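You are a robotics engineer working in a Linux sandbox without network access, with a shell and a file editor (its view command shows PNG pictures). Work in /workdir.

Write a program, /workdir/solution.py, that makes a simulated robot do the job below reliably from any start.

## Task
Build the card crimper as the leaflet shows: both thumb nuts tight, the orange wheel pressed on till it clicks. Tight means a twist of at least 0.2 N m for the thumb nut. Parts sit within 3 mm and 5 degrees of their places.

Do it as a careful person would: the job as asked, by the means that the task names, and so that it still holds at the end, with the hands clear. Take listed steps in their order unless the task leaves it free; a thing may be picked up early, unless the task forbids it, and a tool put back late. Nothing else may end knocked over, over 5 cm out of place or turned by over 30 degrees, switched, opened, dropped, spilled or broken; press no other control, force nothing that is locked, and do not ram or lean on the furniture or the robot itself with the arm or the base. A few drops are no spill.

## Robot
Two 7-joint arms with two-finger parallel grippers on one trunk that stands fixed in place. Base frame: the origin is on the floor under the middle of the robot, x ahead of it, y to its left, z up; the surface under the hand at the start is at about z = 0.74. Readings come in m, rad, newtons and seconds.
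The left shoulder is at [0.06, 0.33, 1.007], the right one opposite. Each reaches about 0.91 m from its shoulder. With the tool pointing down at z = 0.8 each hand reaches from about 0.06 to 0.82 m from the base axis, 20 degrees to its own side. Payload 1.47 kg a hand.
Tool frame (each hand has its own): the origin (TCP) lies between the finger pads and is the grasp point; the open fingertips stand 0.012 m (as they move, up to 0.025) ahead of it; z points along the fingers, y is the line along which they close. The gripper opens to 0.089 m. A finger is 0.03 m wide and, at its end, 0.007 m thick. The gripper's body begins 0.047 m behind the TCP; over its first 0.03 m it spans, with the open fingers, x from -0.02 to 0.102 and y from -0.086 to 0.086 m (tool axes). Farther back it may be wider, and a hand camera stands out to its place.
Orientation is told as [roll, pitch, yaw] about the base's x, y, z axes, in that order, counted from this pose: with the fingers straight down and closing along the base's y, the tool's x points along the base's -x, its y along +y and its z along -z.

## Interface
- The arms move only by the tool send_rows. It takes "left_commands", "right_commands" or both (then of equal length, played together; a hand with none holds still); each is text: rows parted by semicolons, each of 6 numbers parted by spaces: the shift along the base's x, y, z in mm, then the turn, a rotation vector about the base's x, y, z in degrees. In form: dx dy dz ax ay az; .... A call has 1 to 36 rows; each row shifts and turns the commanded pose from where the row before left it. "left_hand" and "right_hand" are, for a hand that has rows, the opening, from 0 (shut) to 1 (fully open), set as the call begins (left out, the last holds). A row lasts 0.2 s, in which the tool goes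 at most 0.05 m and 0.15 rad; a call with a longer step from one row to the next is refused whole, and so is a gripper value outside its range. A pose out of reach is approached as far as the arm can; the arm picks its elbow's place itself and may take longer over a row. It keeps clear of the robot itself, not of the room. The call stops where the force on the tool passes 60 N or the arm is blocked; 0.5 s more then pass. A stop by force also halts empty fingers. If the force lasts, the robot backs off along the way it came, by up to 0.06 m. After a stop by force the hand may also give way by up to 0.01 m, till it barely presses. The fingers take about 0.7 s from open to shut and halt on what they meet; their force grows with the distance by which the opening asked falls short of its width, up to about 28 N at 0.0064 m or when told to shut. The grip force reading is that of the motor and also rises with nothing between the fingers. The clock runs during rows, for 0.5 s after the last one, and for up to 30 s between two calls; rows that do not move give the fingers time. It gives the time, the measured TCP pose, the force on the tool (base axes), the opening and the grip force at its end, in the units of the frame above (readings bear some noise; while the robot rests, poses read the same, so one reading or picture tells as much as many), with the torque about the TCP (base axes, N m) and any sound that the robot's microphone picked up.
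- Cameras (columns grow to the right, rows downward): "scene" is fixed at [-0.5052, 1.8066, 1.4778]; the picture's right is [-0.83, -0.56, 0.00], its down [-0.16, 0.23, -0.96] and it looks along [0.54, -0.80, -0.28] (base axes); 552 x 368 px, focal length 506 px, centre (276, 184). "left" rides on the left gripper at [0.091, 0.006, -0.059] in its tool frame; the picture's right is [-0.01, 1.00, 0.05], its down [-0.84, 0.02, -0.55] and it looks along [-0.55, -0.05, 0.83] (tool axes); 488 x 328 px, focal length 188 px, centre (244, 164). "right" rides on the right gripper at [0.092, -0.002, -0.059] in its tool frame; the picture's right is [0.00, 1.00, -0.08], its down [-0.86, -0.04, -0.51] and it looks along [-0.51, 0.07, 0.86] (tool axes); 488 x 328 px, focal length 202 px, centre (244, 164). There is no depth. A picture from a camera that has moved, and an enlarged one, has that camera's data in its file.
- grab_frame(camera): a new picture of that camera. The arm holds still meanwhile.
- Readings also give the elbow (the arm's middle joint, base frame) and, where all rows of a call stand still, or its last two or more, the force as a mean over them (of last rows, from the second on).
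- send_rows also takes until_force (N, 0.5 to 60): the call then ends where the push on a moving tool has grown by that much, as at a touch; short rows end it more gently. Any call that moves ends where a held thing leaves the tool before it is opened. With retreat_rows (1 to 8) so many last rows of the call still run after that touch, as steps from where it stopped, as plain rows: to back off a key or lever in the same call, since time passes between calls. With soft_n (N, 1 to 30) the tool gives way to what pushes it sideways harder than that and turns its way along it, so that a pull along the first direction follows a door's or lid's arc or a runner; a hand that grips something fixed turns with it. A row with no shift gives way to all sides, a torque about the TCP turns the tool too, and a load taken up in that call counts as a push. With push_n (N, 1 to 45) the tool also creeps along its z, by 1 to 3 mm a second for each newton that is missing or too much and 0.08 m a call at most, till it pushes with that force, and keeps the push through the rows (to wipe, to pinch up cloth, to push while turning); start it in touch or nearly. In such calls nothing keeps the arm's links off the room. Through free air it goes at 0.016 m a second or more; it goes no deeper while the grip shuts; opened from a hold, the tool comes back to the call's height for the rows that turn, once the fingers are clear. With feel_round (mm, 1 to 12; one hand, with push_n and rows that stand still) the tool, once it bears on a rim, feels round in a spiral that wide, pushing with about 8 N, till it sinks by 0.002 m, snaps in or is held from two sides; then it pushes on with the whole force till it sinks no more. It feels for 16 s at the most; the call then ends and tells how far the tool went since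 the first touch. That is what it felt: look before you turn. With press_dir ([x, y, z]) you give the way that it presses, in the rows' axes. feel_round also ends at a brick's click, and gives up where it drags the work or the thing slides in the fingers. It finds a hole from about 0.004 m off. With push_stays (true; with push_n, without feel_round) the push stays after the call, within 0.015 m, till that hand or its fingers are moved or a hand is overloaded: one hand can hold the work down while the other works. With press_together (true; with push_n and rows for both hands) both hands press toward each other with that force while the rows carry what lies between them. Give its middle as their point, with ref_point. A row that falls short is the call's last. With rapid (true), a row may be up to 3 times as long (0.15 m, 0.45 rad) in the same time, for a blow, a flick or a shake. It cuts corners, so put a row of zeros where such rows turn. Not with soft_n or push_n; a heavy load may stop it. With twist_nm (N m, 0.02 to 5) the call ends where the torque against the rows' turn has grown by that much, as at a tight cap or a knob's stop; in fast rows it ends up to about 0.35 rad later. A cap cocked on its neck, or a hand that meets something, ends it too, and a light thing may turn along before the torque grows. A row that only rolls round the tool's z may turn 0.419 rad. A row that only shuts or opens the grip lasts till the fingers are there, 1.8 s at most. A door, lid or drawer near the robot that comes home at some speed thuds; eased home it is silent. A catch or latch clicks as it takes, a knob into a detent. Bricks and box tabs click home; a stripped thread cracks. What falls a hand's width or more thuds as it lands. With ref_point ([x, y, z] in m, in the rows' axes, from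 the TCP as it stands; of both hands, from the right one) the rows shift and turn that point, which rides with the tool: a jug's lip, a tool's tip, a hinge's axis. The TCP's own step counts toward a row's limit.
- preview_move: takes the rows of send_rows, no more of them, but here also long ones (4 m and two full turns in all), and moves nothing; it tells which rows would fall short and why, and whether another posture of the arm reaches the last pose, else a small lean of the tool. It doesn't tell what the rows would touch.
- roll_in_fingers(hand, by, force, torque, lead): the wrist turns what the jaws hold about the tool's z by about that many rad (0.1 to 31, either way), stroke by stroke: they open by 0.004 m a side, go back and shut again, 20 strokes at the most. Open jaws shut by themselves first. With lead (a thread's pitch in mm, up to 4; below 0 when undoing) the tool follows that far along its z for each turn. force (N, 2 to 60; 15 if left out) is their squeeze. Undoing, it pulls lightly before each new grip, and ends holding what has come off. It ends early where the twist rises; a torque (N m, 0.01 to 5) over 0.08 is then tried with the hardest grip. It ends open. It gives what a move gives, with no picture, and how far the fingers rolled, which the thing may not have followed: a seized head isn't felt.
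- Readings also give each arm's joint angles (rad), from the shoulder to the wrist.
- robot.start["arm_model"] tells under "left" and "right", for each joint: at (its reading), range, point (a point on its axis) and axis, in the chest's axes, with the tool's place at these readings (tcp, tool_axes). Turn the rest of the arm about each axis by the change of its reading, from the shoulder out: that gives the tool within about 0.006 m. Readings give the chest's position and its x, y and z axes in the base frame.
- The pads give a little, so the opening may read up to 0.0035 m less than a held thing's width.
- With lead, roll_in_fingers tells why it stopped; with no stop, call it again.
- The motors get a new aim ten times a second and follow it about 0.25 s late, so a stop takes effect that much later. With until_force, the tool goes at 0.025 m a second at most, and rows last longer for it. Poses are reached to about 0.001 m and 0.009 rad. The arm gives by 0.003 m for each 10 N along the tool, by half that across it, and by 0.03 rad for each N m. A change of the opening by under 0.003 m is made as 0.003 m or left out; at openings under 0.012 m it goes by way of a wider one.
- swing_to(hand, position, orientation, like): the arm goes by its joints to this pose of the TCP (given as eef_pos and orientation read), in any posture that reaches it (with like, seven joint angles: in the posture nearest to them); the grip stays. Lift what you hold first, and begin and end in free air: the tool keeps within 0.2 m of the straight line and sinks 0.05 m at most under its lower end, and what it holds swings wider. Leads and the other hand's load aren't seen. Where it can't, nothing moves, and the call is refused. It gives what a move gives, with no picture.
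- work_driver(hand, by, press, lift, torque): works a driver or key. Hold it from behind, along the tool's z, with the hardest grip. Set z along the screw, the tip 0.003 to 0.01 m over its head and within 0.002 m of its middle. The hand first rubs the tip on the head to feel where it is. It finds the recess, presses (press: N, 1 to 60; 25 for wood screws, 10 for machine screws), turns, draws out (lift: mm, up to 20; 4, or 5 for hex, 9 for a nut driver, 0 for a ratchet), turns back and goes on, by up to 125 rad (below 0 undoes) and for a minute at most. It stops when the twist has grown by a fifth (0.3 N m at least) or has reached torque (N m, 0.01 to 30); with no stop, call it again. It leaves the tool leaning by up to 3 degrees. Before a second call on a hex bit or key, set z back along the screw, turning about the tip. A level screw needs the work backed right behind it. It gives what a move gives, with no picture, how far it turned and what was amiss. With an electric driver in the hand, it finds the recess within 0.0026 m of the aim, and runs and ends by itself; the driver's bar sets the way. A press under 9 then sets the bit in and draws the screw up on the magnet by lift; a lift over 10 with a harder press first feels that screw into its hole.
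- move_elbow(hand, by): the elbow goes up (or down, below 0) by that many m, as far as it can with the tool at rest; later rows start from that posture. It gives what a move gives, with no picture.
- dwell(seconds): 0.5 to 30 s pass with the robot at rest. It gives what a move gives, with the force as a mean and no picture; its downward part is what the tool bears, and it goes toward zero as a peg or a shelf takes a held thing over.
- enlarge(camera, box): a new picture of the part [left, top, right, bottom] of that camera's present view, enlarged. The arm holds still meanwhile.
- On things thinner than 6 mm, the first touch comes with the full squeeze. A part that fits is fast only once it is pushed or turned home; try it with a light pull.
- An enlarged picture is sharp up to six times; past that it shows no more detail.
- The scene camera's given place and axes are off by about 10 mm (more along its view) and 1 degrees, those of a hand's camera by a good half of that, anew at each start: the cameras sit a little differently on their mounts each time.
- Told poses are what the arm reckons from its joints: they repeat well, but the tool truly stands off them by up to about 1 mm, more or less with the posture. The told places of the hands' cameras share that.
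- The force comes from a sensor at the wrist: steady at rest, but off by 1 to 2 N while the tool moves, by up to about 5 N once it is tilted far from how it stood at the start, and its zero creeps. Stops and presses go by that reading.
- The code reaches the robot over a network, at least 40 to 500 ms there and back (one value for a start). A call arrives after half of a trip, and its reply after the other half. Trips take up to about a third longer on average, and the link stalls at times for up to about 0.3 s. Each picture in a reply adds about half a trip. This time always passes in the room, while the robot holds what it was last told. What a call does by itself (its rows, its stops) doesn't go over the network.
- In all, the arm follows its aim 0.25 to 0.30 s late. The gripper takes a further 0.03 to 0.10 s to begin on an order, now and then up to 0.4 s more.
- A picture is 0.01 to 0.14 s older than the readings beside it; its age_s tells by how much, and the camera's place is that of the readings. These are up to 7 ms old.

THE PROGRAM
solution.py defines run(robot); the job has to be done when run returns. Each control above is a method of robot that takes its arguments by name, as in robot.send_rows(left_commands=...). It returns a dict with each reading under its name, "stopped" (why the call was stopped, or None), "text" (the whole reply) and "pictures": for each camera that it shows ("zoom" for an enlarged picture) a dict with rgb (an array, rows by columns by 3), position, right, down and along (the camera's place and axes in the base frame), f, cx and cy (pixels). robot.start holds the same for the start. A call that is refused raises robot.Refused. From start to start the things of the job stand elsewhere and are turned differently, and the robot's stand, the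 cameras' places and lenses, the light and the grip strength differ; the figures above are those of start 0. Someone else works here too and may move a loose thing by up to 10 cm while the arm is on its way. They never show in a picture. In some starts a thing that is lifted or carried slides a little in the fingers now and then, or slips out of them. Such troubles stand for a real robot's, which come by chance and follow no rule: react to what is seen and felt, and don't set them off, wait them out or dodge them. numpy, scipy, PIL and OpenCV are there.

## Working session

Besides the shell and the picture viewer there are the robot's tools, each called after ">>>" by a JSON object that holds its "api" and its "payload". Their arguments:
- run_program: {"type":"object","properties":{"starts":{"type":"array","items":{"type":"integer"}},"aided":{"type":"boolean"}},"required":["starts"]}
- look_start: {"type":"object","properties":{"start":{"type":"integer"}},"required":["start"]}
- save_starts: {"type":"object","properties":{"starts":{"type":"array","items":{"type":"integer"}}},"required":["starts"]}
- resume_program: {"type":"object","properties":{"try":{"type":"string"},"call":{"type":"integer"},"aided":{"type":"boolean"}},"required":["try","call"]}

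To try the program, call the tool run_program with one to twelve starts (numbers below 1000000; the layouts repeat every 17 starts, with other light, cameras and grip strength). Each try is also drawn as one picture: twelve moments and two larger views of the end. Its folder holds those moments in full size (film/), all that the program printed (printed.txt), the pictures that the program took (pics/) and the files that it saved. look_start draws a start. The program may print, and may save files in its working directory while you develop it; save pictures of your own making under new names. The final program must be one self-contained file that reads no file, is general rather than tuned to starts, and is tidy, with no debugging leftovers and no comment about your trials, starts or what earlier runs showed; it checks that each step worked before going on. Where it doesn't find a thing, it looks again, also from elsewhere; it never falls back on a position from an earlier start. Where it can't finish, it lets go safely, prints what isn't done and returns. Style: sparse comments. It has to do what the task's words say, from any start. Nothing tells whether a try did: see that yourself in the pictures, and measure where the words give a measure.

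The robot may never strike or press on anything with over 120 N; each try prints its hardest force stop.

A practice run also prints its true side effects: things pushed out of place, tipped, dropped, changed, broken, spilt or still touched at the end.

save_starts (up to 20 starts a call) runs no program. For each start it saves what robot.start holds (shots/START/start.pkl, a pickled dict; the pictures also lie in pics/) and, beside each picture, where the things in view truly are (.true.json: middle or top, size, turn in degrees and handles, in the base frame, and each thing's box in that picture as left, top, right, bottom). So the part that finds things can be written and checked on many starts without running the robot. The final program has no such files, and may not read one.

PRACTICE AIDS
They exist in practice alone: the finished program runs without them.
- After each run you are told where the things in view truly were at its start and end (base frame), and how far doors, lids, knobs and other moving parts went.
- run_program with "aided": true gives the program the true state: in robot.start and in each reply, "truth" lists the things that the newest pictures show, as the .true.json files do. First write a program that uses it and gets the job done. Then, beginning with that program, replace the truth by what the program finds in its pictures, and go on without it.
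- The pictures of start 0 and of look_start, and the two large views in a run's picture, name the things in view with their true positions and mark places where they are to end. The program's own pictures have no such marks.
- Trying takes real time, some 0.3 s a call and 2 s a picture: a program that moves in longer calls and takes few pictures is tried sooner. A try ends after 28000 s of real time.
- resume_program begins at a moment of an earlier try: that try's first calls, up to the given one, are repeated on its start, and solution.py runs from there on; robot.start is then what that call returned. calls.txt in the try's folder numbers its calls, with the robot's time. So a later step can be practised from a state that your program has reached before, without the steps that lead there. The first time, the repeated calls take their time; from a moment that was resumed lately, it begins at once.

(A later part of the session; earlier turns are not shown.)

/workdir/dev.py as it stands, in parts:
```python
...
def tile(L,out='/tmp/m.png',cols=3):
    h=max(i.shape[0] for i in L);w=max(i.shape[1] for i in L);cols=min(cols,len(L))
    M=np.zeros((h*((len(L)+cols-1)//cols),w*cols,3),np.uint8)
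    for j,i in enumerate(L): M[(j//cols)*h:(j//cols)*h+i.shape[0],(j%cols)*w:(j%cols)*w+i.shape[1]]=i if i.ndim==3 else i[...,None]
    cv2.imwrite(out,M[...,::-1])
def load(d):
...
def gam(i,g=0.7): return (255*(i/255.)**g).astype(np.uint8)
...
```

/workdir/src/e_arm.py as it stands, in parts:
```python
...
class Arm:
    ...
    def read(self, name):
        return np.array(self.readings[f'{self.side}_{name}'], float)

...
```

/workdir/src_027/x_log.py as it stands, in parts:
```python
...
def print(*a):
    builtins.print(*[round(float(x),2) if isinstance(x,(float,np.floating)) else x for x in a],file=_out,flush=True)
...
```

```bash
cd /workdir && cat src/e_arm.py src/b_parts.py src/x_log.py build.sh ed.py show.py q2.py
```

```text
# ---------------------------------------------------------------- arms

DOWN = np.diag([-1.0, 1.0, -1.0, 1.0])
OPEN = 88.9


def upright_tool(position, yaw):
    return shift(*position) @ turn(yaw * Z) @ DOWN


def glide(start, goal, stride, swing=8.0, eased=False):
    """Poses on the straight way from start to goal, one for each row."""
    way = between(start, goal)
    count = int(max(norm(way[:3]) / stride, norm(way[3:]) / swing)) + 1
    pace = np.r_[0.3, 0.65, np.ones(count - 1), 0.65, 0.3] if eased and count > 1 else np.ones(count)
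    return [nudged(start, t * way) for t in np.cumsum(pace) / pace.sum()]


class Arm:
    def __init__(self, robot, side, readings):
        self.robot, self.side, self.readings = robot, side, readings
        self.sign = 1 if side == 'left' else -1
        model = robot.start['arm_model'][side]
        chest = shift(*np.array(readings['chest position']) * 1000)
        self.points, self.axes = apply(chest, np.array(model['point']) * 1000), unit(np.array(model['axis']))
        self.zero, self.limits = np.array(model['at']), np.array(model['range'])
        self.tcp = chest @ frame(np.array(model['tcp']) * 1000, model['tool_axes'][2], model['tool_axes'][1])
        self.offset = np.eye(4)
        self.aim = self.pose
        self.told_mount = inv(self.pose) @ camera_pose(robot.start['pictures'][side])
        self.mount, self.hues = self.told_mount, []
        self.load, self.width, self.heard, self.parked = None, 0.0, '', False

    def read(self, name):
        return np.array(self.readings[f'{self.side}_{name}'], float)

    @property
    def pose(self):
        T = shift(*self.read('eef_pos') * 1000)
        T[:3, :3] = Rotation.from_euler('xyz', self.read('orientation')).as_matrix()
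        return self.offset @ T @ DOWN

    @property
    def gap(self):
        return float(self.read('finger_gap')) * 1000

    @property
    def joints(self):
        return self.read('joint angles')

    def bodies(self, tool):
        """The gripper and what it holds, at this pose."""
        return gripper(tool, self.gap) + ([(self.load.shape, tool @ self.load.pose)] if self.load else [])

    def bottom(self, tool):
        return corners(self.bodies(tool))[:, 2].min()

    def call(self, control, **arguments):
        try:
            reply = getattr(self.robot, control)(**arguments)
        except self.robot.Refused as refusal:
            raise Refused(f'the {self.side} arm refused {control}: {refusal}')
        self.readings.update(reply)
        self.heard += reply.get('heard') or ''
        if self.load and (self.gap < self.width - 6 or 'held thing left' in (reply['stopped'] or '')):
            self.aim = self.pose
            self.load.pose, kind, self.load = self.pose @ self.load.pose, self.load.kind, None
            raise Lost(f'the {kind} slipped out of the fingers')
        return reply

    def heard_click(self):
        return 'snap' in self.heard or 'click' in self.heard

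    def chain(self, joints):
        T, points, axes = np.eye(4), [], []
        for point, axis, change in zip(self.points, self.axes, np.degrees(joints - self.zero)):
            points.append(apply(T, point))
            axes.append(T[:3, :3] @ axis)
            hinge = turn(axis * change)
            hinge[:3, 3] = point - hinge[:3, :3] @ point
            T = T @ hinge
        return T @ self.tcp, np.array(points), np.array(axes)

    def posture(self, goal):
        """Joint angles that reach the goal with the elbow up and with room at every joint, or None."""
        wrist = apply(goal, (0, 0, -240)) - self.points[0]
        if not 200 < norm(wrist) < 730:
            return None
        joints = np.array([-self.sign * np.radians(heading(wrist)), 0.2, 0, 1.7, 0, 1.25, 0])
        joints[6] = np.radians(self.sign * rotvec(goal @ inv(self.chain(joints)[0]))[2])
        for _ in range(12):
            tool, points, axes = self.chain(joints)
            miss = between(tool, goal)
            if norm(miss) < 0.5:
                joints[6] = np.radians(wrap(np.degrees(joints[6])))
                free = np.all((joints > self.limits[:, 0] + 0.2) & (joints < self.limits[:, 1] - 0.2))
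                return joints if free and joints[3] > 0.65 and joints[5] > 0.15 else None
            J = np.c_[np.cross(axes, tool[:3, 3] - points) / 300, axes].T * [1, 1, 0, 1, 1, 1, 1]
            step = J.T @ np.linalg.solve(J @ J.T + 1e-3 * np.eye(6), miss * np.repeat([1 / 300, np.pi / 180], 3))
            joints = joints + step / max(1.0, norm(step) / 0.8)
        return None

    def can_follow(self, poses):
        postures = [None if pose is None else self.posture(pose) for pose in poses]
        return all(p is not None for p in postures) and abs(np.diff(postures, axis=0)).max() < 1.5

    def outward(self, point):
        return unit((point - self.points[0]) * [1, 1, 0])

    def strain(self, tool):
        """How awkward a pose is: leaning, or with the camera turned toward the shoulder."""
        return lean(tool) + angle(tool[:3, 0], self.outward(tool[:3, 3])) / 30

    def send(self, poses, gap=None, rest=0, **options):
        """Plays the poses as rows. Returns why they were stopped, or None."""
        poses = list(poses)
        poses += [poses[-1] if poses else self.aim] * rest
        if gap is not None:
            options[f'{self.side}_hand'] = float(np.clip(gap / OPEN, 0, 1))
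        for first in range(0, len(poses), 36):
            rows, aims = [], [self.aim]
            for pose in poses[first:first + 36]:
                rows.append(np.round(between(aims[-1], pose), 1) + 0.0)
                aims.append(nudged(aims[-1], rows[-1]))
            self.aim = aims[-1]
            text = '; '.join(' '.join(f'{v:.1f}' for v in row) for row in rows)
            reply = self.call('send_rows', **{f'{self.side}_commands': text}, **options)
            stopped = reply['stopped'] or ('out of reach' if 'out of reach' in reply['text'] else None)
            if stopped:
                self.aim = self.pose
                touch = re.search(r"row (\d+).*on the row's line", stopped)
                if touch:
                    end, way = aims[int(touch[1])], unit(np.sum(rows[:int(touch[1])][-3:], axis=0)[:3])
                    self.aim = shift(*way * (between(end, self.pose)[:3] @ way)) @ end
                return stopped
        return None

    def move(self, goal, stride=30.0, rest=0, gap=None):
        """A straight move through free air."""
        stopped = self.send(glide(self.aim, goal, stride, eased=True), gap, rest)
        if stopped and norm(between(self.pose, goal)) > 5:
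            raise Failed(f'the {self.side} arm did not arrive: {stopped}')

    def unwind(self, goal):
        """Rolls the hand back to a pose, the way round that its last joint allows."""
        half = self.chain((self.joints + self.posture(goal)) / 2)[0]
        half = goal @ turn(rotvec(inv(goal) @ half) * Z)
        if self.send(glide(self.aim, half, 4) + glide(half, goal, 4)):
            raise Failed(f'the {self.side} hand did not roll back')

    def swing(self, goal, joints):
        """A long move, made by the joints so that the elbow stays up."""
        reply = self.call('swing_to', hand=self.side, position=((goal - self.offset)[:3, 3] / 1000).tolist(),
                          orientation=Rotation.from_matrix((goal @ DOWN)[:3, :3]).as_euler('xyz').tolist(), like=joints.tolist())
        self.aim = self.pose
        if norm(between(self.pose, goal)) > 8:
            raise Failed(f'the {self.side} arm did not arrive: {reply["stopped"]}')

    def vantage(self, target, yaw, distance, lowest, slant=28.0):
        """A reachable pose from which the camera sees the target, leaning toward the shoulder if need be."""
        sight = self.mount[:3, 3] + distance * (turn(-slant * Y)[:3, 2])
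        for lean, spin in itertools.product(range(0, 50, 6), (0, 15, -15, 30, -30)):
            leaning = turn(lean * np.cross(self.outward(target), Z))
            pose = shift(*target) @ leaning @ turn((yaw + spin) * Z) @ DOWN @ shift(*-sight)
            pose[2, 3] = max(pose[2, 3], lowest)
            if self.posture(pose) is not None:
                return pose
        raise Failed('no place to look from')

    def grip(self, gap, rest=4):
        return self.send([], gap, rest)

    def relax(self):
        """Takes the load off a hand that presses on something."""
        force = self.read('contact_force')
        if norm(force) > 7:
            self.send([shift(*force * 0.15) @ self.aim])

    def feel_round(self):
        self.send([], rest=1, push_n=5, feel_round=4, press_dir=[0, 0, -1])
        self.aim = self.pose

    def roll(self, radians, lead, torque):
        """Rolls a nut in the fingers. Tells whether the torque was reached."""
        reply = self.call('roll_in_fingers', hand=self.side, by=radians, lead=lead, torque=torque)
        self.aim = self.pose
        return 'rose to the torque' in (reply['stopped'] or '')

    def look(self, points, limit=4.0):
        """A picture, enlarged round these points."""
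        full = self.robot.start['pictures'][self.side]
        size = np.array(full['rgb'].shape[1::-1], float)
        local = apply(inv(self.pose @ self.mount), points)
        pixels = np.clip(local[:, :2] / np.maximum(local[:, 2:], 1) * full['f'] + [full['cx'], full['cy']], 0, size)
        extent = np.ceil(size * np.clip(((np.ptp(pixels, axis=0) + 12) / size).max(), 1 / limit, 0.94))
        corner = np.clip(np.round((pixels.min(0) + pixels.max(0) - extent) / 2), 0, size - extent)
        reply = self.robot.enlarge(camera=self.side, box=[int(v) for v in (*corner, *corner + extent)])
        return View(reply['pictures']['zoom'], self)


# ---------------------------------------------------------------- the kit, at its middle size
# The crimper's x runs along the rollers toward the wheel, its y toward the rods, its z up from the table.

SIDES = (-1, 1)
PINS = [(55 * a, -22, 28) for a in SIDES] + [(30 * a, 53 * b, 24) for a in SIDES for b in SIDES]


def axle(radius, start, end):
    return lathe([(radius, start), (radius, end)], along_x=True)


def prong(side):
    return np.vstack([box(8, (6.4 * side, 32 * side), (0, 81)), box(8, (8.4 * side, 32 * side), (1, 84))])


ROLLER = [axle(13.5, -43, 43), axle(7.9, -46.2, 46.2), axle(5.95, -66, 66)]
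PIECES = {
    'base': [box(79.1, 74.1, (0.5, 11.7))]
            + [lathe([(2.85, 12), (2.85, 117), (2.05, 118)], 55 * a, 22) for a in SIDES]
            + [lathe([(2.85, 12), (2.85, top - 2.5), (1.6, top)], x, y, 16) for x, y, top in PINS],
    'cheek': [box(8, 6.4, (0, 22)), prong(-1), prong(1)],
    'drive roller': ROLLER + [axle(3.95, 0, 82)],
    'red roller': ROLLER,
    'block': [box(8.45, 6, (0, 23.5))] + [box((8.45 * a, 11.25 * a), 9.9, (3.3, 23.5)) for a in SIDES],
    'feed table': [box(43.9, 15.9, (34.6, 40.3))] + [box((21 * a, 39 * a), 15.9, (0, 34.6)) for a in SIDES],
    'top bar': [box(68, 23, (0, 8))],
    'nut': [lathe([(14, 6), (14, 17)], sides=12), lathe([(8, 0), (8, 6)], sides=16)],
    'wheel': [lathe([(21, 8), (21, 22), (18, 25)], sides=16), lathe([(11, 0), (11, 8)], sides=16)],
    'board': [box(105, 120, (0, 9))],
    'cradles': [box((51 * a, 59 * a), 15, (-21, 1)) for a in SIDES],
}
LEAFLET = Shape([np.vstack([box((8, 220), 218, 0), box((199, 220), 218, (262, 270))])], step=8.0)
PAINT = {'top bar': 'teal', 'feed table': 'purple', 'cheek': 'cream', 'red roller': 'red', 'wheel': 'orange',
         'drive roller': 'steel', 'block': 'brass', 'nut': 'black', 'board': 'wood', 'base': 'teal',
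         'leaflet': 'paper', 'towel': 'mint'}
# Ways to lie, the usual ones first: the turn from upright, and the yaw after which the part looks the same.
ON_SIDE, ON_END = ((90, 0, 0), 360), ((0, 90, 0), 360)
UPRIGHT, UPSIDE_DOWN, ROUND, ROUND_FLIPPED = (((a, 0, 0), period) for period in (180, 1) for a in (0, 180))
RESTS = {
    'top bar': ([((0, 0, 0), 360)], []),
    'feed table': ([UPRIGHT, ((0, 9, 0), 360), ((20, 0, 0), 360), ON_SIDE, UPSIDE_DOWN], [ON_END]),
    'cheek': ([UPRIGHT], [ON_END, ON_SIDE, UPSIDE_DOWN]),
    'red roller': ([UPRIGHT], []),
    'wheel': ([ROUND, ROUND_FLIPPED], [ON_SIDE]),
    'drive roller': ([((0, 0, 0), 360)], []),
    'block': ([UPRIGHT, ON_SIDE, ON_END, UPSIDE_DOWN], []),
    'nut': ([ROUND, ROUND_FLIPPED], [ON_SIDE]),
    'board': ([UPRIGHT], []),
}
AXES = {'drive roller': X, 'red roller': X, 'nut': Z, 'wheel': Z}
PERCHES = {'drive roller': (0, 9, 17.5), 'red roller': (0, 9, 17.5), 'top bar': (0, 9, 21), 'board': (0,)}
HOLES = {
    'cheek': [(0, 22 * a, z, 3.25, up) for a in SIDES for z, up in ((84, 1), (0, -1))],
    'top bar': [(55 * a, 11, z, 3.2, up) for a in SIDES for z, up in ((8, 1), (0, -1))],
    'nut': [(0, 0, 17, 3.25, 1), (0, 0, 0, 3.25, -1)],
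}
# The leaflet's order: each part, its place, and how deep it goes from where it first engages.
STEPS = ([('cheek', shift(55 * a, 0, 12), 106) for a in SIDES]
         + [('drive roller', shift(z=40), 62), ('red roller', shift(z=66.3), 36)]
         + [('block', shift(55 * a, 0, 72), 24) for a in SIDES]
         + [('feed table', shift(0, 53 * a, 12), 12) for a in SIDES]
         + [('top bar', shift(0, 11, 96), 22)]
         + [('nut', shift(55 * a, 22, 104), 14) for a in SIDES]
         + [('wheel', shift(66.5, 0, 40) @ turn(90 * Y), 15)])


class Thing:
    def __init__(self, kind, shape, pose, score=0.0):
        self.kind, self.shape, self.pose, self.score = kind, shape, pose, score

    def __iter__(self):
        return iter((self.shape, self.pose))

    @property
    def middle(self):
        return apply(self.pose, self.shape.middle)


def kit_shapes(scale):
    return {kind: Shape(pieces, HOLES.get(kind, ()), scale, max(1.0, np.ptp(pieces[0], axis=0).max() / 50))
            for kind, pieces in PIECES.items()}


# ---------------------------------------------------------------- the gripper

def slab(x, y, z, corner):
    return np.vstack([box(x - corner, y, z), box(x, y, (z[0] + corner, z[1] - corner))])


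FINGERTIP = [slab(15.8, (2, 7), (-39, 0), 1.4), slab(14.55, (0.05, 2), (-38, -0.4), 1.7), box(5.4, (7, 14.7), (-39, -8))]
PAD = Shape(FINGERTIP, step=1.0)
FINGER = Shape(FINGERTIP + [np.vstack([box(12, (4, 19), (-50, -38)), box(12, (6, 41), (-85, -62))])], step=3.0)
PALM = Shape([np.vstack([box(20, 48, (-77, -47)), box(38, 50, (-150, -100))]), box((-57, -30), 18, (-125, -85)),
              box((80, 112), 16, (-84, -47)), np.vstack([box((90, 100), 5, (-80, -70)), box((30, 40), 5, (-135, -120))]),
              lathe([(42, -290), (42, -150)], sides=12)], step=8.0)


def tip(gap):
    """How far the fingertips stand ahead of the TCP."""
    return np.sqrt(55 ** 2 - (gap / 2 - 9) ** 2) - 31.1


def finger_poses(gap):
    return [turn(a * Z) @ shift(0, gap / 2, tip(gap)) for a in (0, 180)]


def gripper(tool, gap):
    return [(PALM, tool)] + [(FINGER, tool @ pose) for pose in finger_poses(gap)]


import pickle, time, sys, builtins, traceback
np.set_printoptions(precision=2, suppress=True, linewidth=200)
_out=open('log.txt','w')
def print(*a):
    builtins.print(*[round(float(x),2) if isinstance(x,(float,np.floating)) else x for x in a],file=_out,flush=True)
class Logged:
    def __init__(s, robot, verbose=False):
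        s.r=robot; s.start=robot.start; s.Refused=robot.Refused; s.n=0; s.log=[]; s.tag=''; s.last=dict(robot.start); s.verbose=verbose; s.state=None; s.states={}; s.limit=1e9
    def __getattr__(s, name):
        def f(**a):
            if s.n>s.limit: raise RuntimeError('dev call limit')
            try: r=getattr(s.r,name)(**a); s.n+=1
            except s.r.Refused as e: print('   REFUSAL',name,str(e)[:200]); raise
            s.last.update({k:v for k,v in r.items() if k!='pictures'})
            s.log.append(dict(n=s.n,name=name,args=a,tag=s.tag,reply=r,read={k:v for k,v in s.last.items() if k not in('pictures','text','arm_model')}))
            extra=[l.replace('the force on the tool changed by as much as was asked','TOUCH').replace("; the commanded pose now lies on the row's line, as far along as the tool got",'').replace('; the commanded pose is now the measured one','').replace(' (the readings are from after the stop)','') for l in r['text'].split('\n') if not l.startswith(('left_','right_','chest','t:','taken','stops so far','truth')) and 'joints allow' not in l and 'times; it has' not in l]
            if s.verbose and name not in('enlarge','grab_frame'):
                h='left' if ('left_commands' in a or a.get('hand')=='left') else 'right'; g=lambda k:np.array(r[h+'_'+k])
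                extra.insert(0,f"{(g('eef_pos')*1000).round(1)} {np.degrees(g('orientation')).round(1)} F{g('contact_force')} M{g('moment')} gap {g('finger_gap')*1000:.1f}")
            if extra: print(f'   [{s.n}]',' | '.join(extra)[:500])
            return r
        return f
    def save(s): pickle.dump(dict(start=s.start,log=s.log,state=s.state,states=s.states),open('log.pkl','wb'))
#!/bin/sh
cd /workdir; cat src/[a-w]_*.py src/x_log.py ${1:-t2.py} > solution.py; python3 lint.py
def sub(f,a,b,n=1):
    import glob; f=glob.glob(f'/workdir/src/{f}_*.py')[0] if len(f)==1 else f
    s=open(f).read(); assert s.count(a)>=1,(f,a); open(f,'w').write(s.replace(a,b,n))
def cut(f,a,b,new):
    import glob; f=glob.glob(f'/workdir/src/{f}_*.py')[0] if len(f)==1 else f
    s=open(f).read(); i=s.index(a); j=s.index(b,i+1) if b else len(s); open(f,'w').write(s[:i]+new+s[j:])
exec(open('/workdir/dev.py').read())
D=pickle.load(open(glob.glob(f'/workdir/runs/{sys.argv[1]}/log.pkl')[0],'rb'))
for e in D['log']:
    if int(sys.argv[2])<=e['n']<=int(sys.argv[3]) and e['name'] not in('enlarge','grab_frame'):
        a=e['args']; h='left' if ('left_commands' in a or a.get('hand')=='left') else 'right'
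        r=e['reply']; g=lambda k:np.array(r[h+'_'+k])
        print(e['n'],e['name'][:5],h[0],round(r['t'],1),(g('eef_pos')*1000).round(1),np.degrees(g('orientation')).round(1),'F',g('contact_force'),'M',g('moment'),'gap',round(g('finger_gap')*1000,1),g('grip_force'),(r['stopped'] or '')[:70])
exec(open('/workdir/dev.py').read())
for run in ['024_start%d'%s for s in (205,208,210,211,212,213,214,215)]+['027_start%d'%s for s in (204,206,207,209,216,217,218,220)]:
    D=pickle.load(open(f'/workdir/runs/{run}/log.pkl','rb'))
    S=[s for s in D['states'].values() if len(s['built'])==10][0]
    b=with_arms(bench(S),D); out=[]; t0=time.time()
    for k in (9,10):
        nut=apply(b.base,STEPS[k][1][:3,3]*b.scale)+30*Z
        for _ in [0]:
            try:
                arm,h=b.corner_hold(nut-24*Z); out.append(f'{arm.side[0]} L{lean(h):.0f} d{norm(h[:2,3]-nut[:2]):.0f} b{heading(-h[:3,2]):.0f} c{heading(h[:3,0]):.0f}|')
            except Failed: out.append(arm.side[0]+' NONE|')
    print(run[-3:],b.base[:2,3].round(),round(heading(b.base[:3,0])),*out,round(time.time()-t0,1))
```

```bash
cd /workdir && cat dev.py; grep -n "feed table" runs/028_start221/log.txt | head -60; ls runs/028_start221 runs/028_start221/film
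```

```text
import pickle,sys,glob,json,os,time
for _f in sorted(glob.glob('/workdir/src/[a-w]_*.py')): exec(compile(open(_f).read(),_f,'exec'))
np.set_printoptions(precision=2,suppress=True,linewidth=200)
def read_pose(r,h):
    T=shift(*np.array(r[h+'_eef_pos'])*1000); T[:3,:3]=Rotation.from_euler('xyz',r[h+'_orientation']).as_matrix()@np.diag([-1.,1,-1]); return T
class FakeArm:
    def __init__(s,start,h):
        s.side=h; s.gap=88.9; s.hues=[]; s.offset=np.eye(4)
        s.told_mount=inv(read_pose(start,h))@camera_pose(start['pictures'][h]) if h!='scene' else np.eye(4)
        s.mount=s.told_mount.copy()
def draw(items,out='/tmp/m.png',cols=3,k=1.5,crop=False):
    ims={};bb={}
    for view,shape,local,screens in items:
        if id(view) not in ims: ims[id(view)]=cv2.resize((255*(view.rgb/255.)**0.75).astype(np.uint8),None,fx=k,fy=k,interpolation=cv2.INTER_CUBIC); bb[id(view)]=[]
        if shape is None: continue
        idx,px,n=outline(view,shape,local,screens)
        for p in px:
            q=(p+0.5)*k-0.5; bb[id(view)].append(q)
            cv2.circle(ims[id(view)],(int(q[0]*16),int(q[1]*16)),8,(0,255,0),-1,cv2.LINE_AA,4)
    L=[]
    for key,i in ims.items():
        if crop and bb[key]:
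            b=np.array(bb[key]); lo=np.maximum(b.min(0)-20,0).astype(int); hi=(b.max(0)+20).astype(int); i=i[lo[1]:hi[1],lo[0]:hi[0]]
        L.append(i)
    tile(L,out,cols)
def tile(L,out='/tmp/m.png',cols=3):
    h=max(i.shape[0] for i in L);w=max(i.shape[1] for i in L);cols=min(cols,len(L))
    M=np.zeros((h*((len(L)+cols-1)//cols),w*cols,3),np.uint8)
    for j,i in enumerate(L): M[(j//cols)*h:(j//cols)*h+i.shape[0],(j%cols)*w:(j%cols)*w+i.shape[1]]=i if i.ndim==3 else i[...,None]
    cv2.imwrite(out,M[...,::-1])
def load(d):
    D=pickle.load(open(sorted(glob.glob(f'/workdir/runs/{d}*/log.pkl'),key=len)[0],'rb')); st=D['start']
    arms={h:FakeArm(st,h) for h in('left','right','scene')}; V=[]
    for h,m in ((D.get('state') or {}).get('mounts') or {}).items(): arms[h].mount=m
    for e in D['log']:
        if e['name'] in('enlarge','grab_frame'):
            h=e['args']['camera']
            if e['tag'] not in('finger','over','base','drag','rich'): arms[h].offset=(D.get('state') or {}).get('offsets',{}).get(h,np.eye(4))
            if len(arms[h].hues)==0 and e['tag']!='finger': arms[h].hues=list((D.get('state') or {}).get('hues',{}).get(h,[]))
            pass; arms[h].gap=e['read'].get(h+'_finger_gap',0)*1000
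            v=View(list(e['reply']['pictures'].values())[0],arms[h]); v.tag=e['tag']; v.n=e['n']; v.truth=e['reply'].get('truth'); V.append(v)
    return D,arms,V
def gam(i,g=0.7): return (255*(i/255.)**g).astype(np.uint8)
def truth(s):
    T={}
    for d in [s]+[k for k in range(140) if k%17==s%17]:
        for f in glob.glob(f'/workdir/shots/{d}/pics/*.true.json'):
            for t in json.load(open(f))['things']:
                if 'centre' in t: T.setdefault(t['name']+str(np.round(t['centre'][:2],2)),t)
    return list(T.values())
def load2(d):
    D,arms,V=load(d); S=D['state']
    for h in S['mounts']: arms[h].mount=S['mounts'][h]
    return D,arms,V,S
KIND={'slotted cheek':'cheek','bearing block':'block','feed table':'feed table','long drive roller':'drive roller','red roller':'red roller','top bar':'top bar','thumb nut':'nut','hand wheel':'wheel','peg board':'board','roller board':'board'}
def true_things(s,shapes):
    out=[]
    for t in truth(s):
        if t['name'] in KIND:
            k=KIND[t['name']]; sh=shapes[k]; c=np.array(t['centre'])*1000
            if any(o.kind==k and norm(o.middle-c)<30 for o in out): continue
            P=shift(*c)@turn((t['yaw']-90*('roller' in k))*Z)@shift(*-sh.middle)
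            if k=='board': P[2,3]=t['foot_top_z'][0]*1000
            o=Thing(k,sh,P); o.tilt=t.get('tilt',0) if 'roller' not in k else 0; out.append(o)
    return out
RUNS=[f'017_start{s}' for s in (0,1,3,5,7,9,10,12,14,16)]
def bench(S):
    b=Builder.__new__(Builder); b.base,b.origin,b.table,b.scale,b.built=S['base'],S['origin'],S['table'],S['scale'],S.get('built',[]); b.shapes=kit_shapes(b.scale)
    b.loose=[Thing(k,b.shapes[k],p,s) for k,p,s in S['loose']]; b.misses=[]; b.bad_holds=[]; b.phantoms=[]; b.clutter=[Thing('leaflet',LEAFLET,p) for p in S.get('clutter',[])]+[Thing('cradles',b.shapes['cradles'],p) for p in S.get('cradles',[])]; b.cloths=[Thing('towel',Shape([p],step=6.),np.eye(4)) for p in S.get('cloths',[])]; b.busy=None; return b
def with_arms(b,D):
    class R: start=D['start']
    r=dict(D['start']); b.left,b.right=b.arms=Arm(R,'left',r),Arm(R,'right',r)
    for a in b.arms: a.mount=D['state']['mounts'][a.side]
    return b
ALL=[f'024_start{s}' for s in range(204,216)]+['017_start12','020_start13','017_start14','017_start16']
10:   spot feed table 0 0.73 [599 378 771] T0 h8.9; 0.64 [597 210 759] T90 h1.2;
95:STEP feed table 0 call 283
96:   spot feed table 0 0.74 [599 378 771] T0 h9.0;
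97:  plan feed table left ((0, 0, 37.4), 31.8, 0, 0, 10) cost 0.0 lean 0.0 0.0 gaps 20.0 12.0
109:STEP feed table 0 call 311
110:   spot feed table 0 0.83 [597 214 763] T108 h0.0;
111:  plan feed table left ((-30, -9, 11), 18, 74, 0, 5) cost 110.15 lean 34.35 62.0 gaps 20.0 20.0
115:STEP feed table 1 call 332
116:   spot feed table 0 0.77 [ 477 -180  757] T90 h-0.2;
117:  plan feed table right ((-30, 9, 11), 18, 62, 0, 2) cost 115.8 lean 28.0 62.0 gaps 20.0 20.0
121:TROUBLE Lost('the feed table slipped out of the fingers')
122:   spot feed table 0 0.80 [463 -52 757] T90 h-0.5;
123:STEP feed table 2 call 361
124:   spot feed table 0 0.74 [464 -52 757] T90 h-0.3;
125:  plan feed table right ((-30, 9, 11), 18, 62, 0, 5) cost 103.8 lean 28.0 62.0 gaps 20.0 20.0
131:STEP feed table 3 call 382
133:   spot feed table 0 0.77 [ 420 -112  758] T90 h0.1;
134:  plan feed table right ((-30, -9, 11), 18, 62, 0, 5) cost 103.8 lean 28.0 62.0 gaps 20.0 20.0
139:STEP feed table 4 call 404
141:   spot feed table 0 0.82 [ 461 -188  757] T90 h-0.4;
142:  plan feed table right ((-30, -9, 11), 18, 62, 0, 5) cost 103.8 lean 28.0 62.0 gaps 20.0 20.0
149:STEP feed table 5 call 428
151:   spot feed table 0 0.76 [ 467 -190  757] T90 h0.1;
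152:  plan feed table right ((30, -9, 11), 18, 62, 0, 2) cost 115.8 lean 28.0 62.0 gaps 20.0 20.0
158:STEP feed table 6 call 451
160:   spot feed table 0 0.76 [ 415 -119  758] T90 h0.2;
161:  plan feed table right ((-30, -9, 11), 18, 62, 0, 5) cost 103.8 lean 28.0 62.0 gaps 20.0 20.0
164:TROUBLE Lost('the feed table slipped out of the fingers')
165:   spot feed table 0 0.82 [ 470 -166  757] T90 h-0.6;
166:STEP feed table 7 call 480
167:   spot feed table 0 0.78 [ 470 -166  757] T90 h-0.0;
168:  plan feed table right ((-30, 9, 11), 18, 62, 0, 5) cost 103.8 lean 28.0 62.0 gaps 20.0 20.0
174:STEP feed table 8 call 501
176:   spot feed table 0 0.58 [ 417 -105  757] T90 h-0.9;
177:   spot feed table 1 0.58 [ 417 -105  757] T90 h-0.9;
178:   spot feed table 2 0.58 [ 417 -105  757] T90 h-0.9;
179:  plan feed table right ((30, 9, 11), 18, 62, 0, 5) cost 103.8 lean 28.0 62.0 gaps 20.0 20.0
181:TROUBLE Lost('the feed table is not where it was')
182:   spot feed table 0 0.83 [361 -32 757] T90 h-0.2;
183:STEP feed table 9 call 525
184:   spot feed table 0 0.77 [361 -31 757] T90 h0.0;
185:  plan feed table right ((-30, 9, 11), 18, 62, 0, 5) cost 103.8 lean 28.0 62.0 gaps 20.0 20.0
201:<run_path>.Failed: the feed table could not be fitted
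runs/028_start221:
calls.txt
film
film.png
log.pkl
log.txt
pics
printed.txt
solution.py

runs/028_start221/film:
00_0s.png
01_36s.png
02_73s.png
03_109s.png
04_158s.png
05_259s.png
06_334s.png
07_476s.png
08_663s.png
09_819s.png
10_962s.png
11_1092s.png
```

```bash
cd /workdir && export OMP_NUM_THREADS=1 OPENBLAS_NUM_THREADS=1; sed -n 109,200p runs/028_start221/log.txt | cut -c1-220; python3 show.py 028_start221 382 404
```

```text
STEP feed table 0 call 311
   spot feed table 0 0.83 [597 214 763] T108 h0.0;
  plan feed table left ((-30, -9, 11), 18, 74, 0, 5) cost 110.15 lean 34.35 62.0 gaps 20.0 20.0
  pick 0.6 [ 0.07 -0.23  0.    0.   -0.   -0.1 ]
  held 0.83 [-1.    0.18  0.81 -0.36  0.93 -0.07]
  lowered -1.91 False
STEP feed table 1 call 332
   spot feed table 0 0.77 [ 477 -180  757] T90 h-0.2;
  plan feed table right ((-30, 9, 11), 18, 62, 0, 2) cost 115.8 lean 28.0 62.0 gaps 20.0 20.0
  pick 0.79 [-0.38  0.31  0.   -0.    0.    0.25]
  split 8.57
   [349] heard: thud | stopped (right hand): the held thing left the tool
TROUBLE Lost('the feed table slipped out of the fingers')
   spot feed table 0 0.80 [463 -52 757] T90 h-0.5;
STEP feed table 2 call 361
   spot feed table 0 0.74 [464 -52 757] T90 h-0.3;
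  plan feed table right ((-30, 9, 11), 18, 62, 0, 5) cost 103.8 lean 28.0 62.0 gaps 20.0 20.0
  pick 0.67 [-0.59  0.22  0.    0.   -0.   -0.86]
  split 13.41
  held 0.92 [ 0.29 -0.17 -0.15 -0.02 -0.32 -0.04]
   [380] stopped in row 13 (right hand): TOUCH
  lowered 0.11 True
STEP feed table 3 call 382
  split 30.12
   spot feed table 0 0.77 [ 420 -112  758] T90 h0.1;
  plan feed table right ((-30, -9, 11), 18, 62, 0, 5) cost 103.8 lean 28.0 62.0 gaps 20.0 20.0
  pick 0.62 [-0.11 -0.52  0.   -0.   -0.    0.23]
  held 0.85 [ 0.82  0.01 -0.22  0.02 -0.   -0.16]
   [402] stopped in row 13 (right hand): TOUCH
  lowered 0.13 True
STEP feed table 4 call 404
  split 34.65
   spot feed table 0 0.82 [ 461 -188  757] T90 h-0.4;
  plan feed table right ((-30, -9, 11), 18, 62, 0, 5) cost 103.8 lean 28.0 62.0 gaps 20.0 20.0
  pick 0.65 [-0.67  0.24  0.   -0.    0.   -0.1 ]
  split 20.37
  split 9.81
  held 0.86 [-0.33 -0.04 -0.16 -0.42  0.2  -0.22]
   [426] stopped in row 13 (right hand): TOUCH
  lowered -0.28 True
STEP feed table 5 call 428
  split 34.18
   spot feed table 0 0.76 [ 467 -190  757] T90 h0.1;
  plan feed table right ((30, -9, 11), 18, 62, 0, 2) cost 115.8 lean 28.0 62.0 gaps 20.0 20.0
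  pick 0.67 [ 0.48 -0.14  0.    0.    0.    0.34]
  split 8.45
  held 0.93 [-0.79 -0.19  0.73 -0.09  0.1   0.14]
   [449] stopped in row 14 (right hand): TOUCH
  lowered -0.08 True
STEP feed table 6 call 451
  split 30.31
   spot feed table 0 0.76 [ 415 -119  758] T90 h0.2;
  plan feed table right ((-30, -9, 11), 18, 62, 0, 5) cost 103.8 lean 28.0 62.0 gaps 20.0 20.0
  pick 0.57 [-0.26 -1.02  0.    0.   -0.    0.37]
   [468] heard: thud | stopped (right hand): the held thing left the tool
TROUBLE Lost('the feed table slipped out of the fingers')
   spot feed table 0 0.82 [ 470 -166  757] T90 h-0.6;
STEP feed table 7 call 480
   spot feed table 0 0.78 [ 470 -166  757] T90 h-0.0;
  plan feed table right ((-30, 9, 11), 18, 62, 0, 5) cost 103.8 lean 28.0 62.0 gaps 20.0 20.0
  pick 0.73 [ 0.62  0.27  0.    0.    0.   -0.08]
  split 15.26
  held 0.93 [-0.35 -0.16  0.81  0.1  -0.08  0.  ]
   [499] stopped in row 13 (right hand): TOUCH
  lowered 0.11 True
STEP feed table 8 call 501
  split 29.64
   spot feed table 0 0.58 [ 417 -105  757] T90 h-0.9;
   spot feed table 1 0.58 [ 417 -105  757] T90 h-0.9;
   spot feed table 2 0.58 [ 417 -105  757] T90 h-0.9;
  plan feed table right ((30, 9, 11), 18, 62, 0, 5) cost 103.8 lean 28.0 62.0 gaps 20.0 20.0
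  pick 0.0 [ 0.1  -0.08  0.   -0.    0.   -0.02]
TROUBLE Lost('the feed table is not where it was')
   spot feed table 0 0.83 [361 -32 757] T90 h-0.2;
STEP feed table 9 call 525
   spot feed table 0 0.77 [361 -31 757] T90 h0.0;
  plan feed table right ((-30, 9, 11), 18, 62, 0, 5) cost 103.8 lean 28.0 62.0 gaps 20.0 20.0
  pick 0.62 [-0.44 -0.48  0.    0.   -0.   -0.7 ]
  split 35.2
  split 10.21
  held 0.93 [ 0.59 -0.18  0.14  0.16 -0.38 -0.03]
   [545] stopped in row 13 (right hand): TOUCH
  lowered 0.03 True
Traceback (most recent call last):
  File "solution.py", line 1828, in run
    b.next_step(); print('  cpu',time.process_time()-t0)
    ~~~~~~~~~~~^^
  File "solution.py", line 1766, in next_step
    self.fit_part(kind, place, depth)
    ~~~~~~~~~~~~~^^^^^^^^^^^^^^^^^^^^
  File "solution.py", line 1614, in fit_part
    raise Failed(f'the {kind} could not be fitted')
382 send_ r 762.2 [ 431.8 -169.   783.8] [  0.2  62.2 -89.7] F [ 0.6 -2.   0.4] M [0.02 0.02 0.08] gap 38.6 0.0 
383 send_ r 764.5 [ 431.6 -169.   910. ] [  0.1  62.1 -89.8] F [ 0.8 -2.4  0.9] M [0.06 0.05 0.12] gap 38.6 0.1 
384 swing r 766.1 [ 373.6 -139.7  925.8] [ -1.9  31.9 -58.7] F [-0.2 -0.9  0.4] M [ 0.11 -0.05 -0.05] gap 38.6 0.1 
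385 swing r 767.6 [389.2 -99.3 915.8] [ -0.1   0.  -30.2] F [-0.4 -0.5 -0.1] M [ 0.08 -0.07 -0.01] gap 38.6 0.0 
386 send_ r 768.9 [389.1 -99.3 915.7] [  0.    0.1 -29.9] F [-0.1 -0.6  0. ] M [ 0.09 -0.02  0.  ] gap 88.5 0.0 
388 swing r 771.9 [410.1 -97.6 915.8] [  -0.3    0.  -125. ] F [ 0.1 -0.3  0.2] M [0.06 0.02 0.  ] gap 88.5 0.1 
389 send_ r 773.2 [408.8 -97.7 915.7] [   0.2    0.2 -124.9] F [-0.3 -0.5  0.3] M [ 0.09 -0.05  0.01] gap 88.5 0.1 
391 swing r 777.3 [391.1 -88.5 902.7] [  0.1 -27.9 -94.8] F [ 0.   0.1 -0.3] M [-0.02  0.02 -0.01] gap 88.5 0.1 
392 send_ r 779.6 [391.  -88.9 823. ] [  0.  -28.  -94.9] F [-0.3  0.5  0.1] M [-0.05 -0.04  0.02] gap 38.2 0.0 
394 send_ r 780.7 [389.8 -96.1 810.1] [  0. -28. -95.] F [ 0.   0.7 -0.1] M [-0.09 -0.01  0.01] gap 38.2 0.1 
395 send_ r 783.8 [ 388.7 -111.2  783.5] [  0. -28. -95.] F [0.  0.4 0.1] M [-0.05  0.    0.  ] gap 38.2 0.0 
396 send_ r 785.7 [ 388.7 -111.1  783.6] [  0.1 -28.  -94.9] F [-0.2  0.6  0.2] M [-0.08 -0.04  0.03] gap 18.7 27.4 
397 send_ r 787.4 [ 388.5 -110.4  803.5] [  0.  -28.  -94.9] F [-0.1  0.3 -1.1] M [-0.07  0.    0.01] gap 18.7 27.9 
398 send_ r 789.7 [ 389.1 -110.2  928.9] [  0.  -28.  -94.9] F [ 0.1  0.6 -1.3] M [-0.12  0.02 -0.01] gap 18.7 27.5 
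399 swing r 794.0 [ 453.2 -157.3  910.5] [  0.3  62.2 150.1] F [0.6 0.2 1.1] M [ 0.14  0.23 -0.05] gap 18.7 27.8 
400 send_ r 797.0 [ 454.3 -158.7  784.8] [ -0.8  61.9 149.6] F [ 0.8 -0.2  0.8] M [ 0.14  0.21 -0.02] gap 18.7 27.4 
402 send_ r 801.0 [ 453.9 -159.   765.6] [ -0.4  62.3 149.6] F [ 0.3 -0.1  2.5] M [ 0.13  0.26 -0.06] gap 18.7 27.9 stopped in row 13 (right hand): the force on the tool changed by as mu
403 send_ r 802.9 [ 454.  -159.   765.6] [ -0.1  61.8 149.9] F [ 0.7 -0.3  1.3] M [ 0.15  0.23 -0.02] gap 38.6 0.1 
404 send_ r 805.3 [ 423.8 -140.7  784.4] [ -0.1  61.8 149.9] F [ 1.  -0.4  1.1] M [ 0.15  0.23 -0.01] gap 38.6 0.1 
```

```bash
cd /workdir && export OMP_NUM_THREADS=1 OPENBLAS_NUM_THREADS=1; cat > q.py <<'E'
exec(open('/workdir/dev.py').read())
D=pickle.load(open('/workdir/runs/028_start221/log.pkl','rb'))
L=[]
for e in D['log']:
    if e['name']=='enlarge' and 386<=e['n']<=412: L.append(gam(e['reply']['pictures']['zoom']['rgb'])); print(e['n'],e['tag'])
tile(L,cols=3)
E
python3 q.py
```

```text
387 inspect
390 inspect
393 pick
401 held
409 inspect
412 inspect
```

View /tmp/m.png

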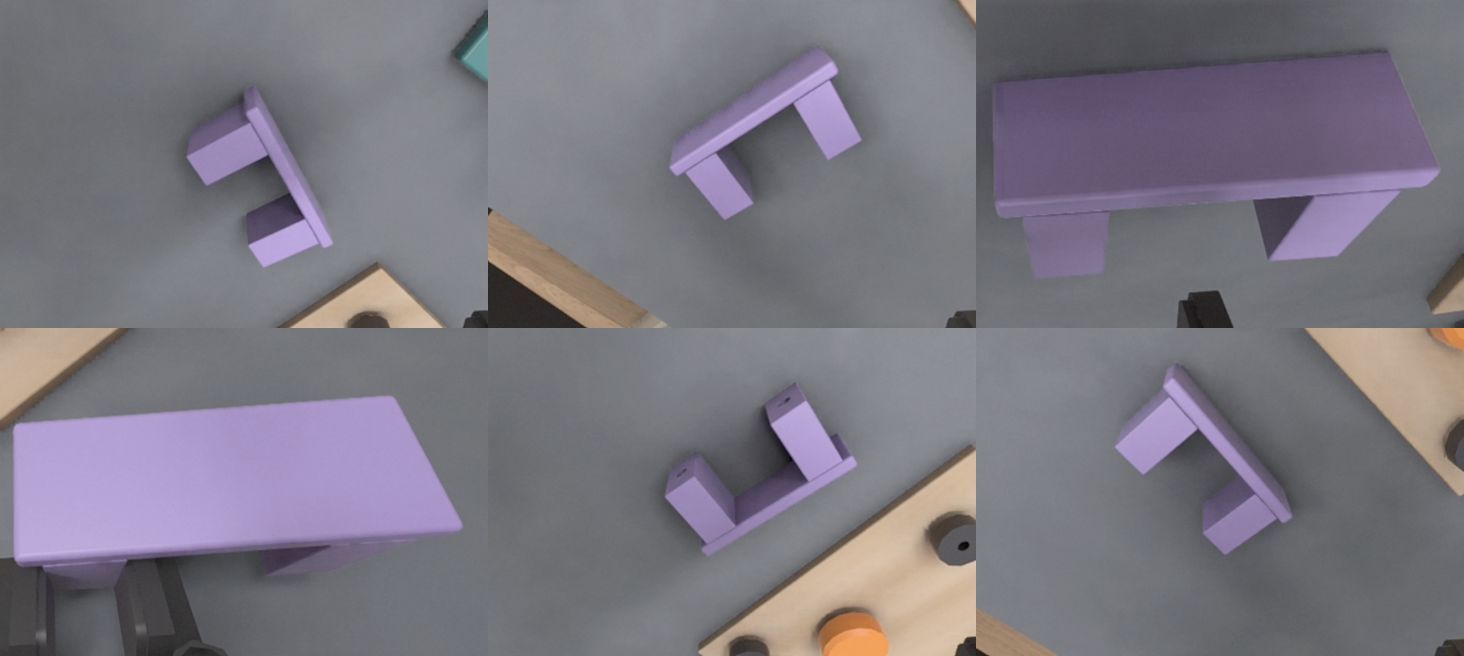

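```bash
cd /workdir && export OMP_NUM_THREADS=1 OPENBLAS_NUM_THREADS=1; cat src/a_geom.py | sed -n 1,209p
```

```text
"""Builds the card crimper. Lengths are in mm, angles in degrees, poses are 4x4 matrices."""
import itertools
import re
from contextlib import suppress

import cv2
import numpy as np
from scipy import ndimage
from scipy.spatial import ConvexHull
from scipy.spatial.transform import Rotation

norm = np.linalg.norm
X, Y, Z = np.eye(3)
FAR = 12.0


class Failed(Exception):
    """A step did not work."""


class Lost(Failed):
    """A part is not where it was thought to be."""


class Refused(Failed):
    """The robot did not take a call."""


def persist(action, *arguments, times=3):
    for _ in range(times - 1):
        with suppress(Failed):
            return action(*arguments)
    return action(*arguments)


# ---------------------------------------------------------------- poses

def shift(x=0.0, y=0.0, z=0.0):
    T = np.eye(4)
    T[:3, 3] = x, y, z
    return T


def turn(vector):
    T = np.eye(4)
    T[:3, :3] = cv2.Rodrigues(np.radians(np.asarray(vector, float)))[0]
    return T


def rotvec(T):
    return Rotation.from_matrix(T[:3, :3]).as_rotvec(degrees=True)


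def inv(T):
    return np.linalg.inv(T)


def apply(T, points):
    return np.asarray(points, float) @ T[:3, :3].T + T[:3, 3]


def unit(v):
    return v / np.maximum(norm(v, axis=-1, keepdims=True), 1e-12)


def frame(origin, z, y):
    """Pose with exactly this z axis and nearly this y axis."""
    T = shift(*origin)
    z = unit(np.asarray(z, float))
    x = unit(np.cross(y, z))
    T[:3, :3] = np.c_[x, np.cross(z, x), z]
    return T


def nudged(T, step):
    """T shifted by step[:3] and turned about its own origin by step[3:6], in the outer axes."""
    out = turn(step[3:6]) @ T
    out[:3, 3] = T[:3, 3] + step[:3]
    return out


def between(A, B):
    return np.r_[B[:3, 3] - A[:3, 3], rotvec(B @ inv(A))]


def heading(v):
    return np.degrees(np.arctan2(v[1], v[0]))


def angle(a, b):
    return np.degrees(np.arccos(np.clip(unit(a) @ unit(b), -1, 1)))


def wrap(a):
    return (a + 180) % 360 - 180


# ---------------------------------------------------------------- shapes

class Convex:
    """Convex hull of some points, with its planes and creases."""

    def __init__(self, points):
        self.points = np.asarray(points, float)
        hull = ConvexHull(self.points)
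        normals = hull.equations[:, :3]
        self.planes = hull.equations[np.unique(hull.equations.round(5) + 0.0, axis=0, return_index=True)[1]]
        self.facets = self.points[hull.simplices], normals
        creases = {}
        for i, k in itertools.product(range(len(normals)), range(3)):
            j = hull.neighbors[i, k]
            if normals[i] @ normals[j] < 0.9999:
                creases[tuple(sorted(np.delete(hull.simplices[i], k)))] = normals[i], normals[j]
        self.creases = [(self.points[a], self.points[b], *creases[a, b]) for a, b in sorted(creases)]

    def heights(self, points):
        """How far outside each plane each point lies."""
        return self.planes[:, :3] @ points.reshape(-1, 3).T + self.planes[:, 3:]

    def hides(self, points, eye, margin):
        start = self.heights(points) - margin
        slope = self.heights(eye) - margin - start
        t = -start / np.where(abs(slope) < 1e-9, 1e-9, slope)
        entering = slope <= -1e-9
        return np.where(entering, t, 0).max(0, initial=0) < np.where(entering, 1, t).min(0, initial=1)


def box(x, y, z):
    spans = [s if np.ndim(s) else (-s, s) for s in (x, y, z)]
    return np.array(list(itertools.product(*spans)), float)


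def lathe(profile, x=0.0, y=0.0, sides=24, along_x=False):
    """Points of a turned body; the profile lists (radius, height)."""
    a = np.arange(sides) * 2 * np.pi / sides
    points = np.vstack([np.c_[x + r * np.cos(a), y + r * np.sin(a), np.full(sides, h)] for r, h in profile])
    return points[:, [2, 0, 1]] if along_x else points


class Shape:
    """A union of convex pieces, with points along its edges and over its skin."""

    def __init__(self, pieces, holes=(), scale=1.0, step=2.0):
        self.pieces = [Convex(p * scale) for p in pieces]
        rows = []
        for index, piece in enumerate(self.pieces):
            for a, b, n1, n2 in piece.creases:
                count = max(1, int(norm(b - a) / scale / step + 0.437))
                rows += [np.r_[a + (b - a) * (k + 0.5) / count, unit(b - a), n1, n2, index] for k in range(count)]
        rows = np.array(rows)
        p, n1, n2 = rows[:, :3], rows[:, 6:9], rows[:, 9:12]
        seam = self.distance(p + 0.05 * (n1 + n2)) < 0
        for a, b in ((n1, n2), (n2, n1)):
            onward = unit(b - a * (a * b).sum(1, keepdims=True))
            seam |= self.distance(p + 0.2 * onward - 0.01 * a) < 0
        rows = list(rows[~seam])
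        for x, y, z, radius, up in holes:
            for a in np.arange(16) * np.pi / 8:
                c, s = np.cos(a), np.sin(a)
                rows.append(np.r_[scale * np.array([x + radius * c, y + radius * s, z]), -s, c, 0, up * Z, up * Z, -1])
        rows = np.array(rows)
        self.edge, self.tangent, self.n1, self.n2 = (rows[:, k:k + 3] for k in (0, 3, 6, 9))
        self.owner = rows[:, 12].astype(int)
        self.sharp = ((self.n1 * self.n2).sum(1) < 0.8) | (self.owner < 0)
        self.corners = np.vstack([piece.points for piece in self.pieces])
        self.low, self.high = self.corners.min(0), self.corners.max(0)
        self.middle = (self.low + self.high) / 2
        self.radius = norm(self.high - self.middle)
        self.skin, self.skin_normal = self.scatter(400)

    def scatter(self, count):
        triangles, normals = (np.vstack([piece.facets[k] for piece in self.pieces]) for k in (0, 1))
        area = norm(np.cross(triangles[:, 1] - triangles[:, 0], triangles[:, 2] - triangles[:, 0]), axis=1)
        chosen = np.searchsorted(np.cumsum(area), (np.arange(count) + 0.5) / count * area.sum())
        mix = np.random.default_rng(0).dirichlet(np.ones(3), count)
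        points = np.einsum('ij,ijk->ik', mix, triangles[chosen])
        outer = self.distance(points + 0.1 * normals[chosen]) > 0
        return points[outer], normals[chosen][outer]

    def distance(self, points):
        return np.min([piece.heights(points).max(0) for piece in self.pieces], axis=0)

    def nearest(self, points):
        points = points[np.all((points > self.low - FAR) & (points < self.high + FAR), axis=1)]
        return self.distance(points).min() if len(points) else FAR

    def hides(self, points, eye, margin=-0.03):
        return np.any([piece.hides(points, eye, margin) for piece in self.pieces], axis=0)

    def edges_seen(self, eye):
        f1, f2 = (((eye - self.edge) * n).sum(1) > 0 for n in (self.n1, self.n2))
        index = np.flatnonzero((f1 != f2) | (f1 & self.sharp))
        return index[~self.hides(self.edge[index], eye)]


def clearance(bodies, others):
    """The least distance, up to FAR, between two lists of (shape, pose)."""
    least = FAR
    for (a, A), (b, B) in itertools.product(bodies, others):
        if norm(apply(A, a.middle) - apply(B, b.middle)) < a.radius + b.radius + FAR:
            T = inv(A) @ B
            least = min(least, a.nearest(apply(T, b.edge)), b.nearest(apply(inv(T), a.edge)))
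    return least


def corners(bodies):
    return np.vstack([apply(pose, shape.corners) for shape, pose in bodies])
```

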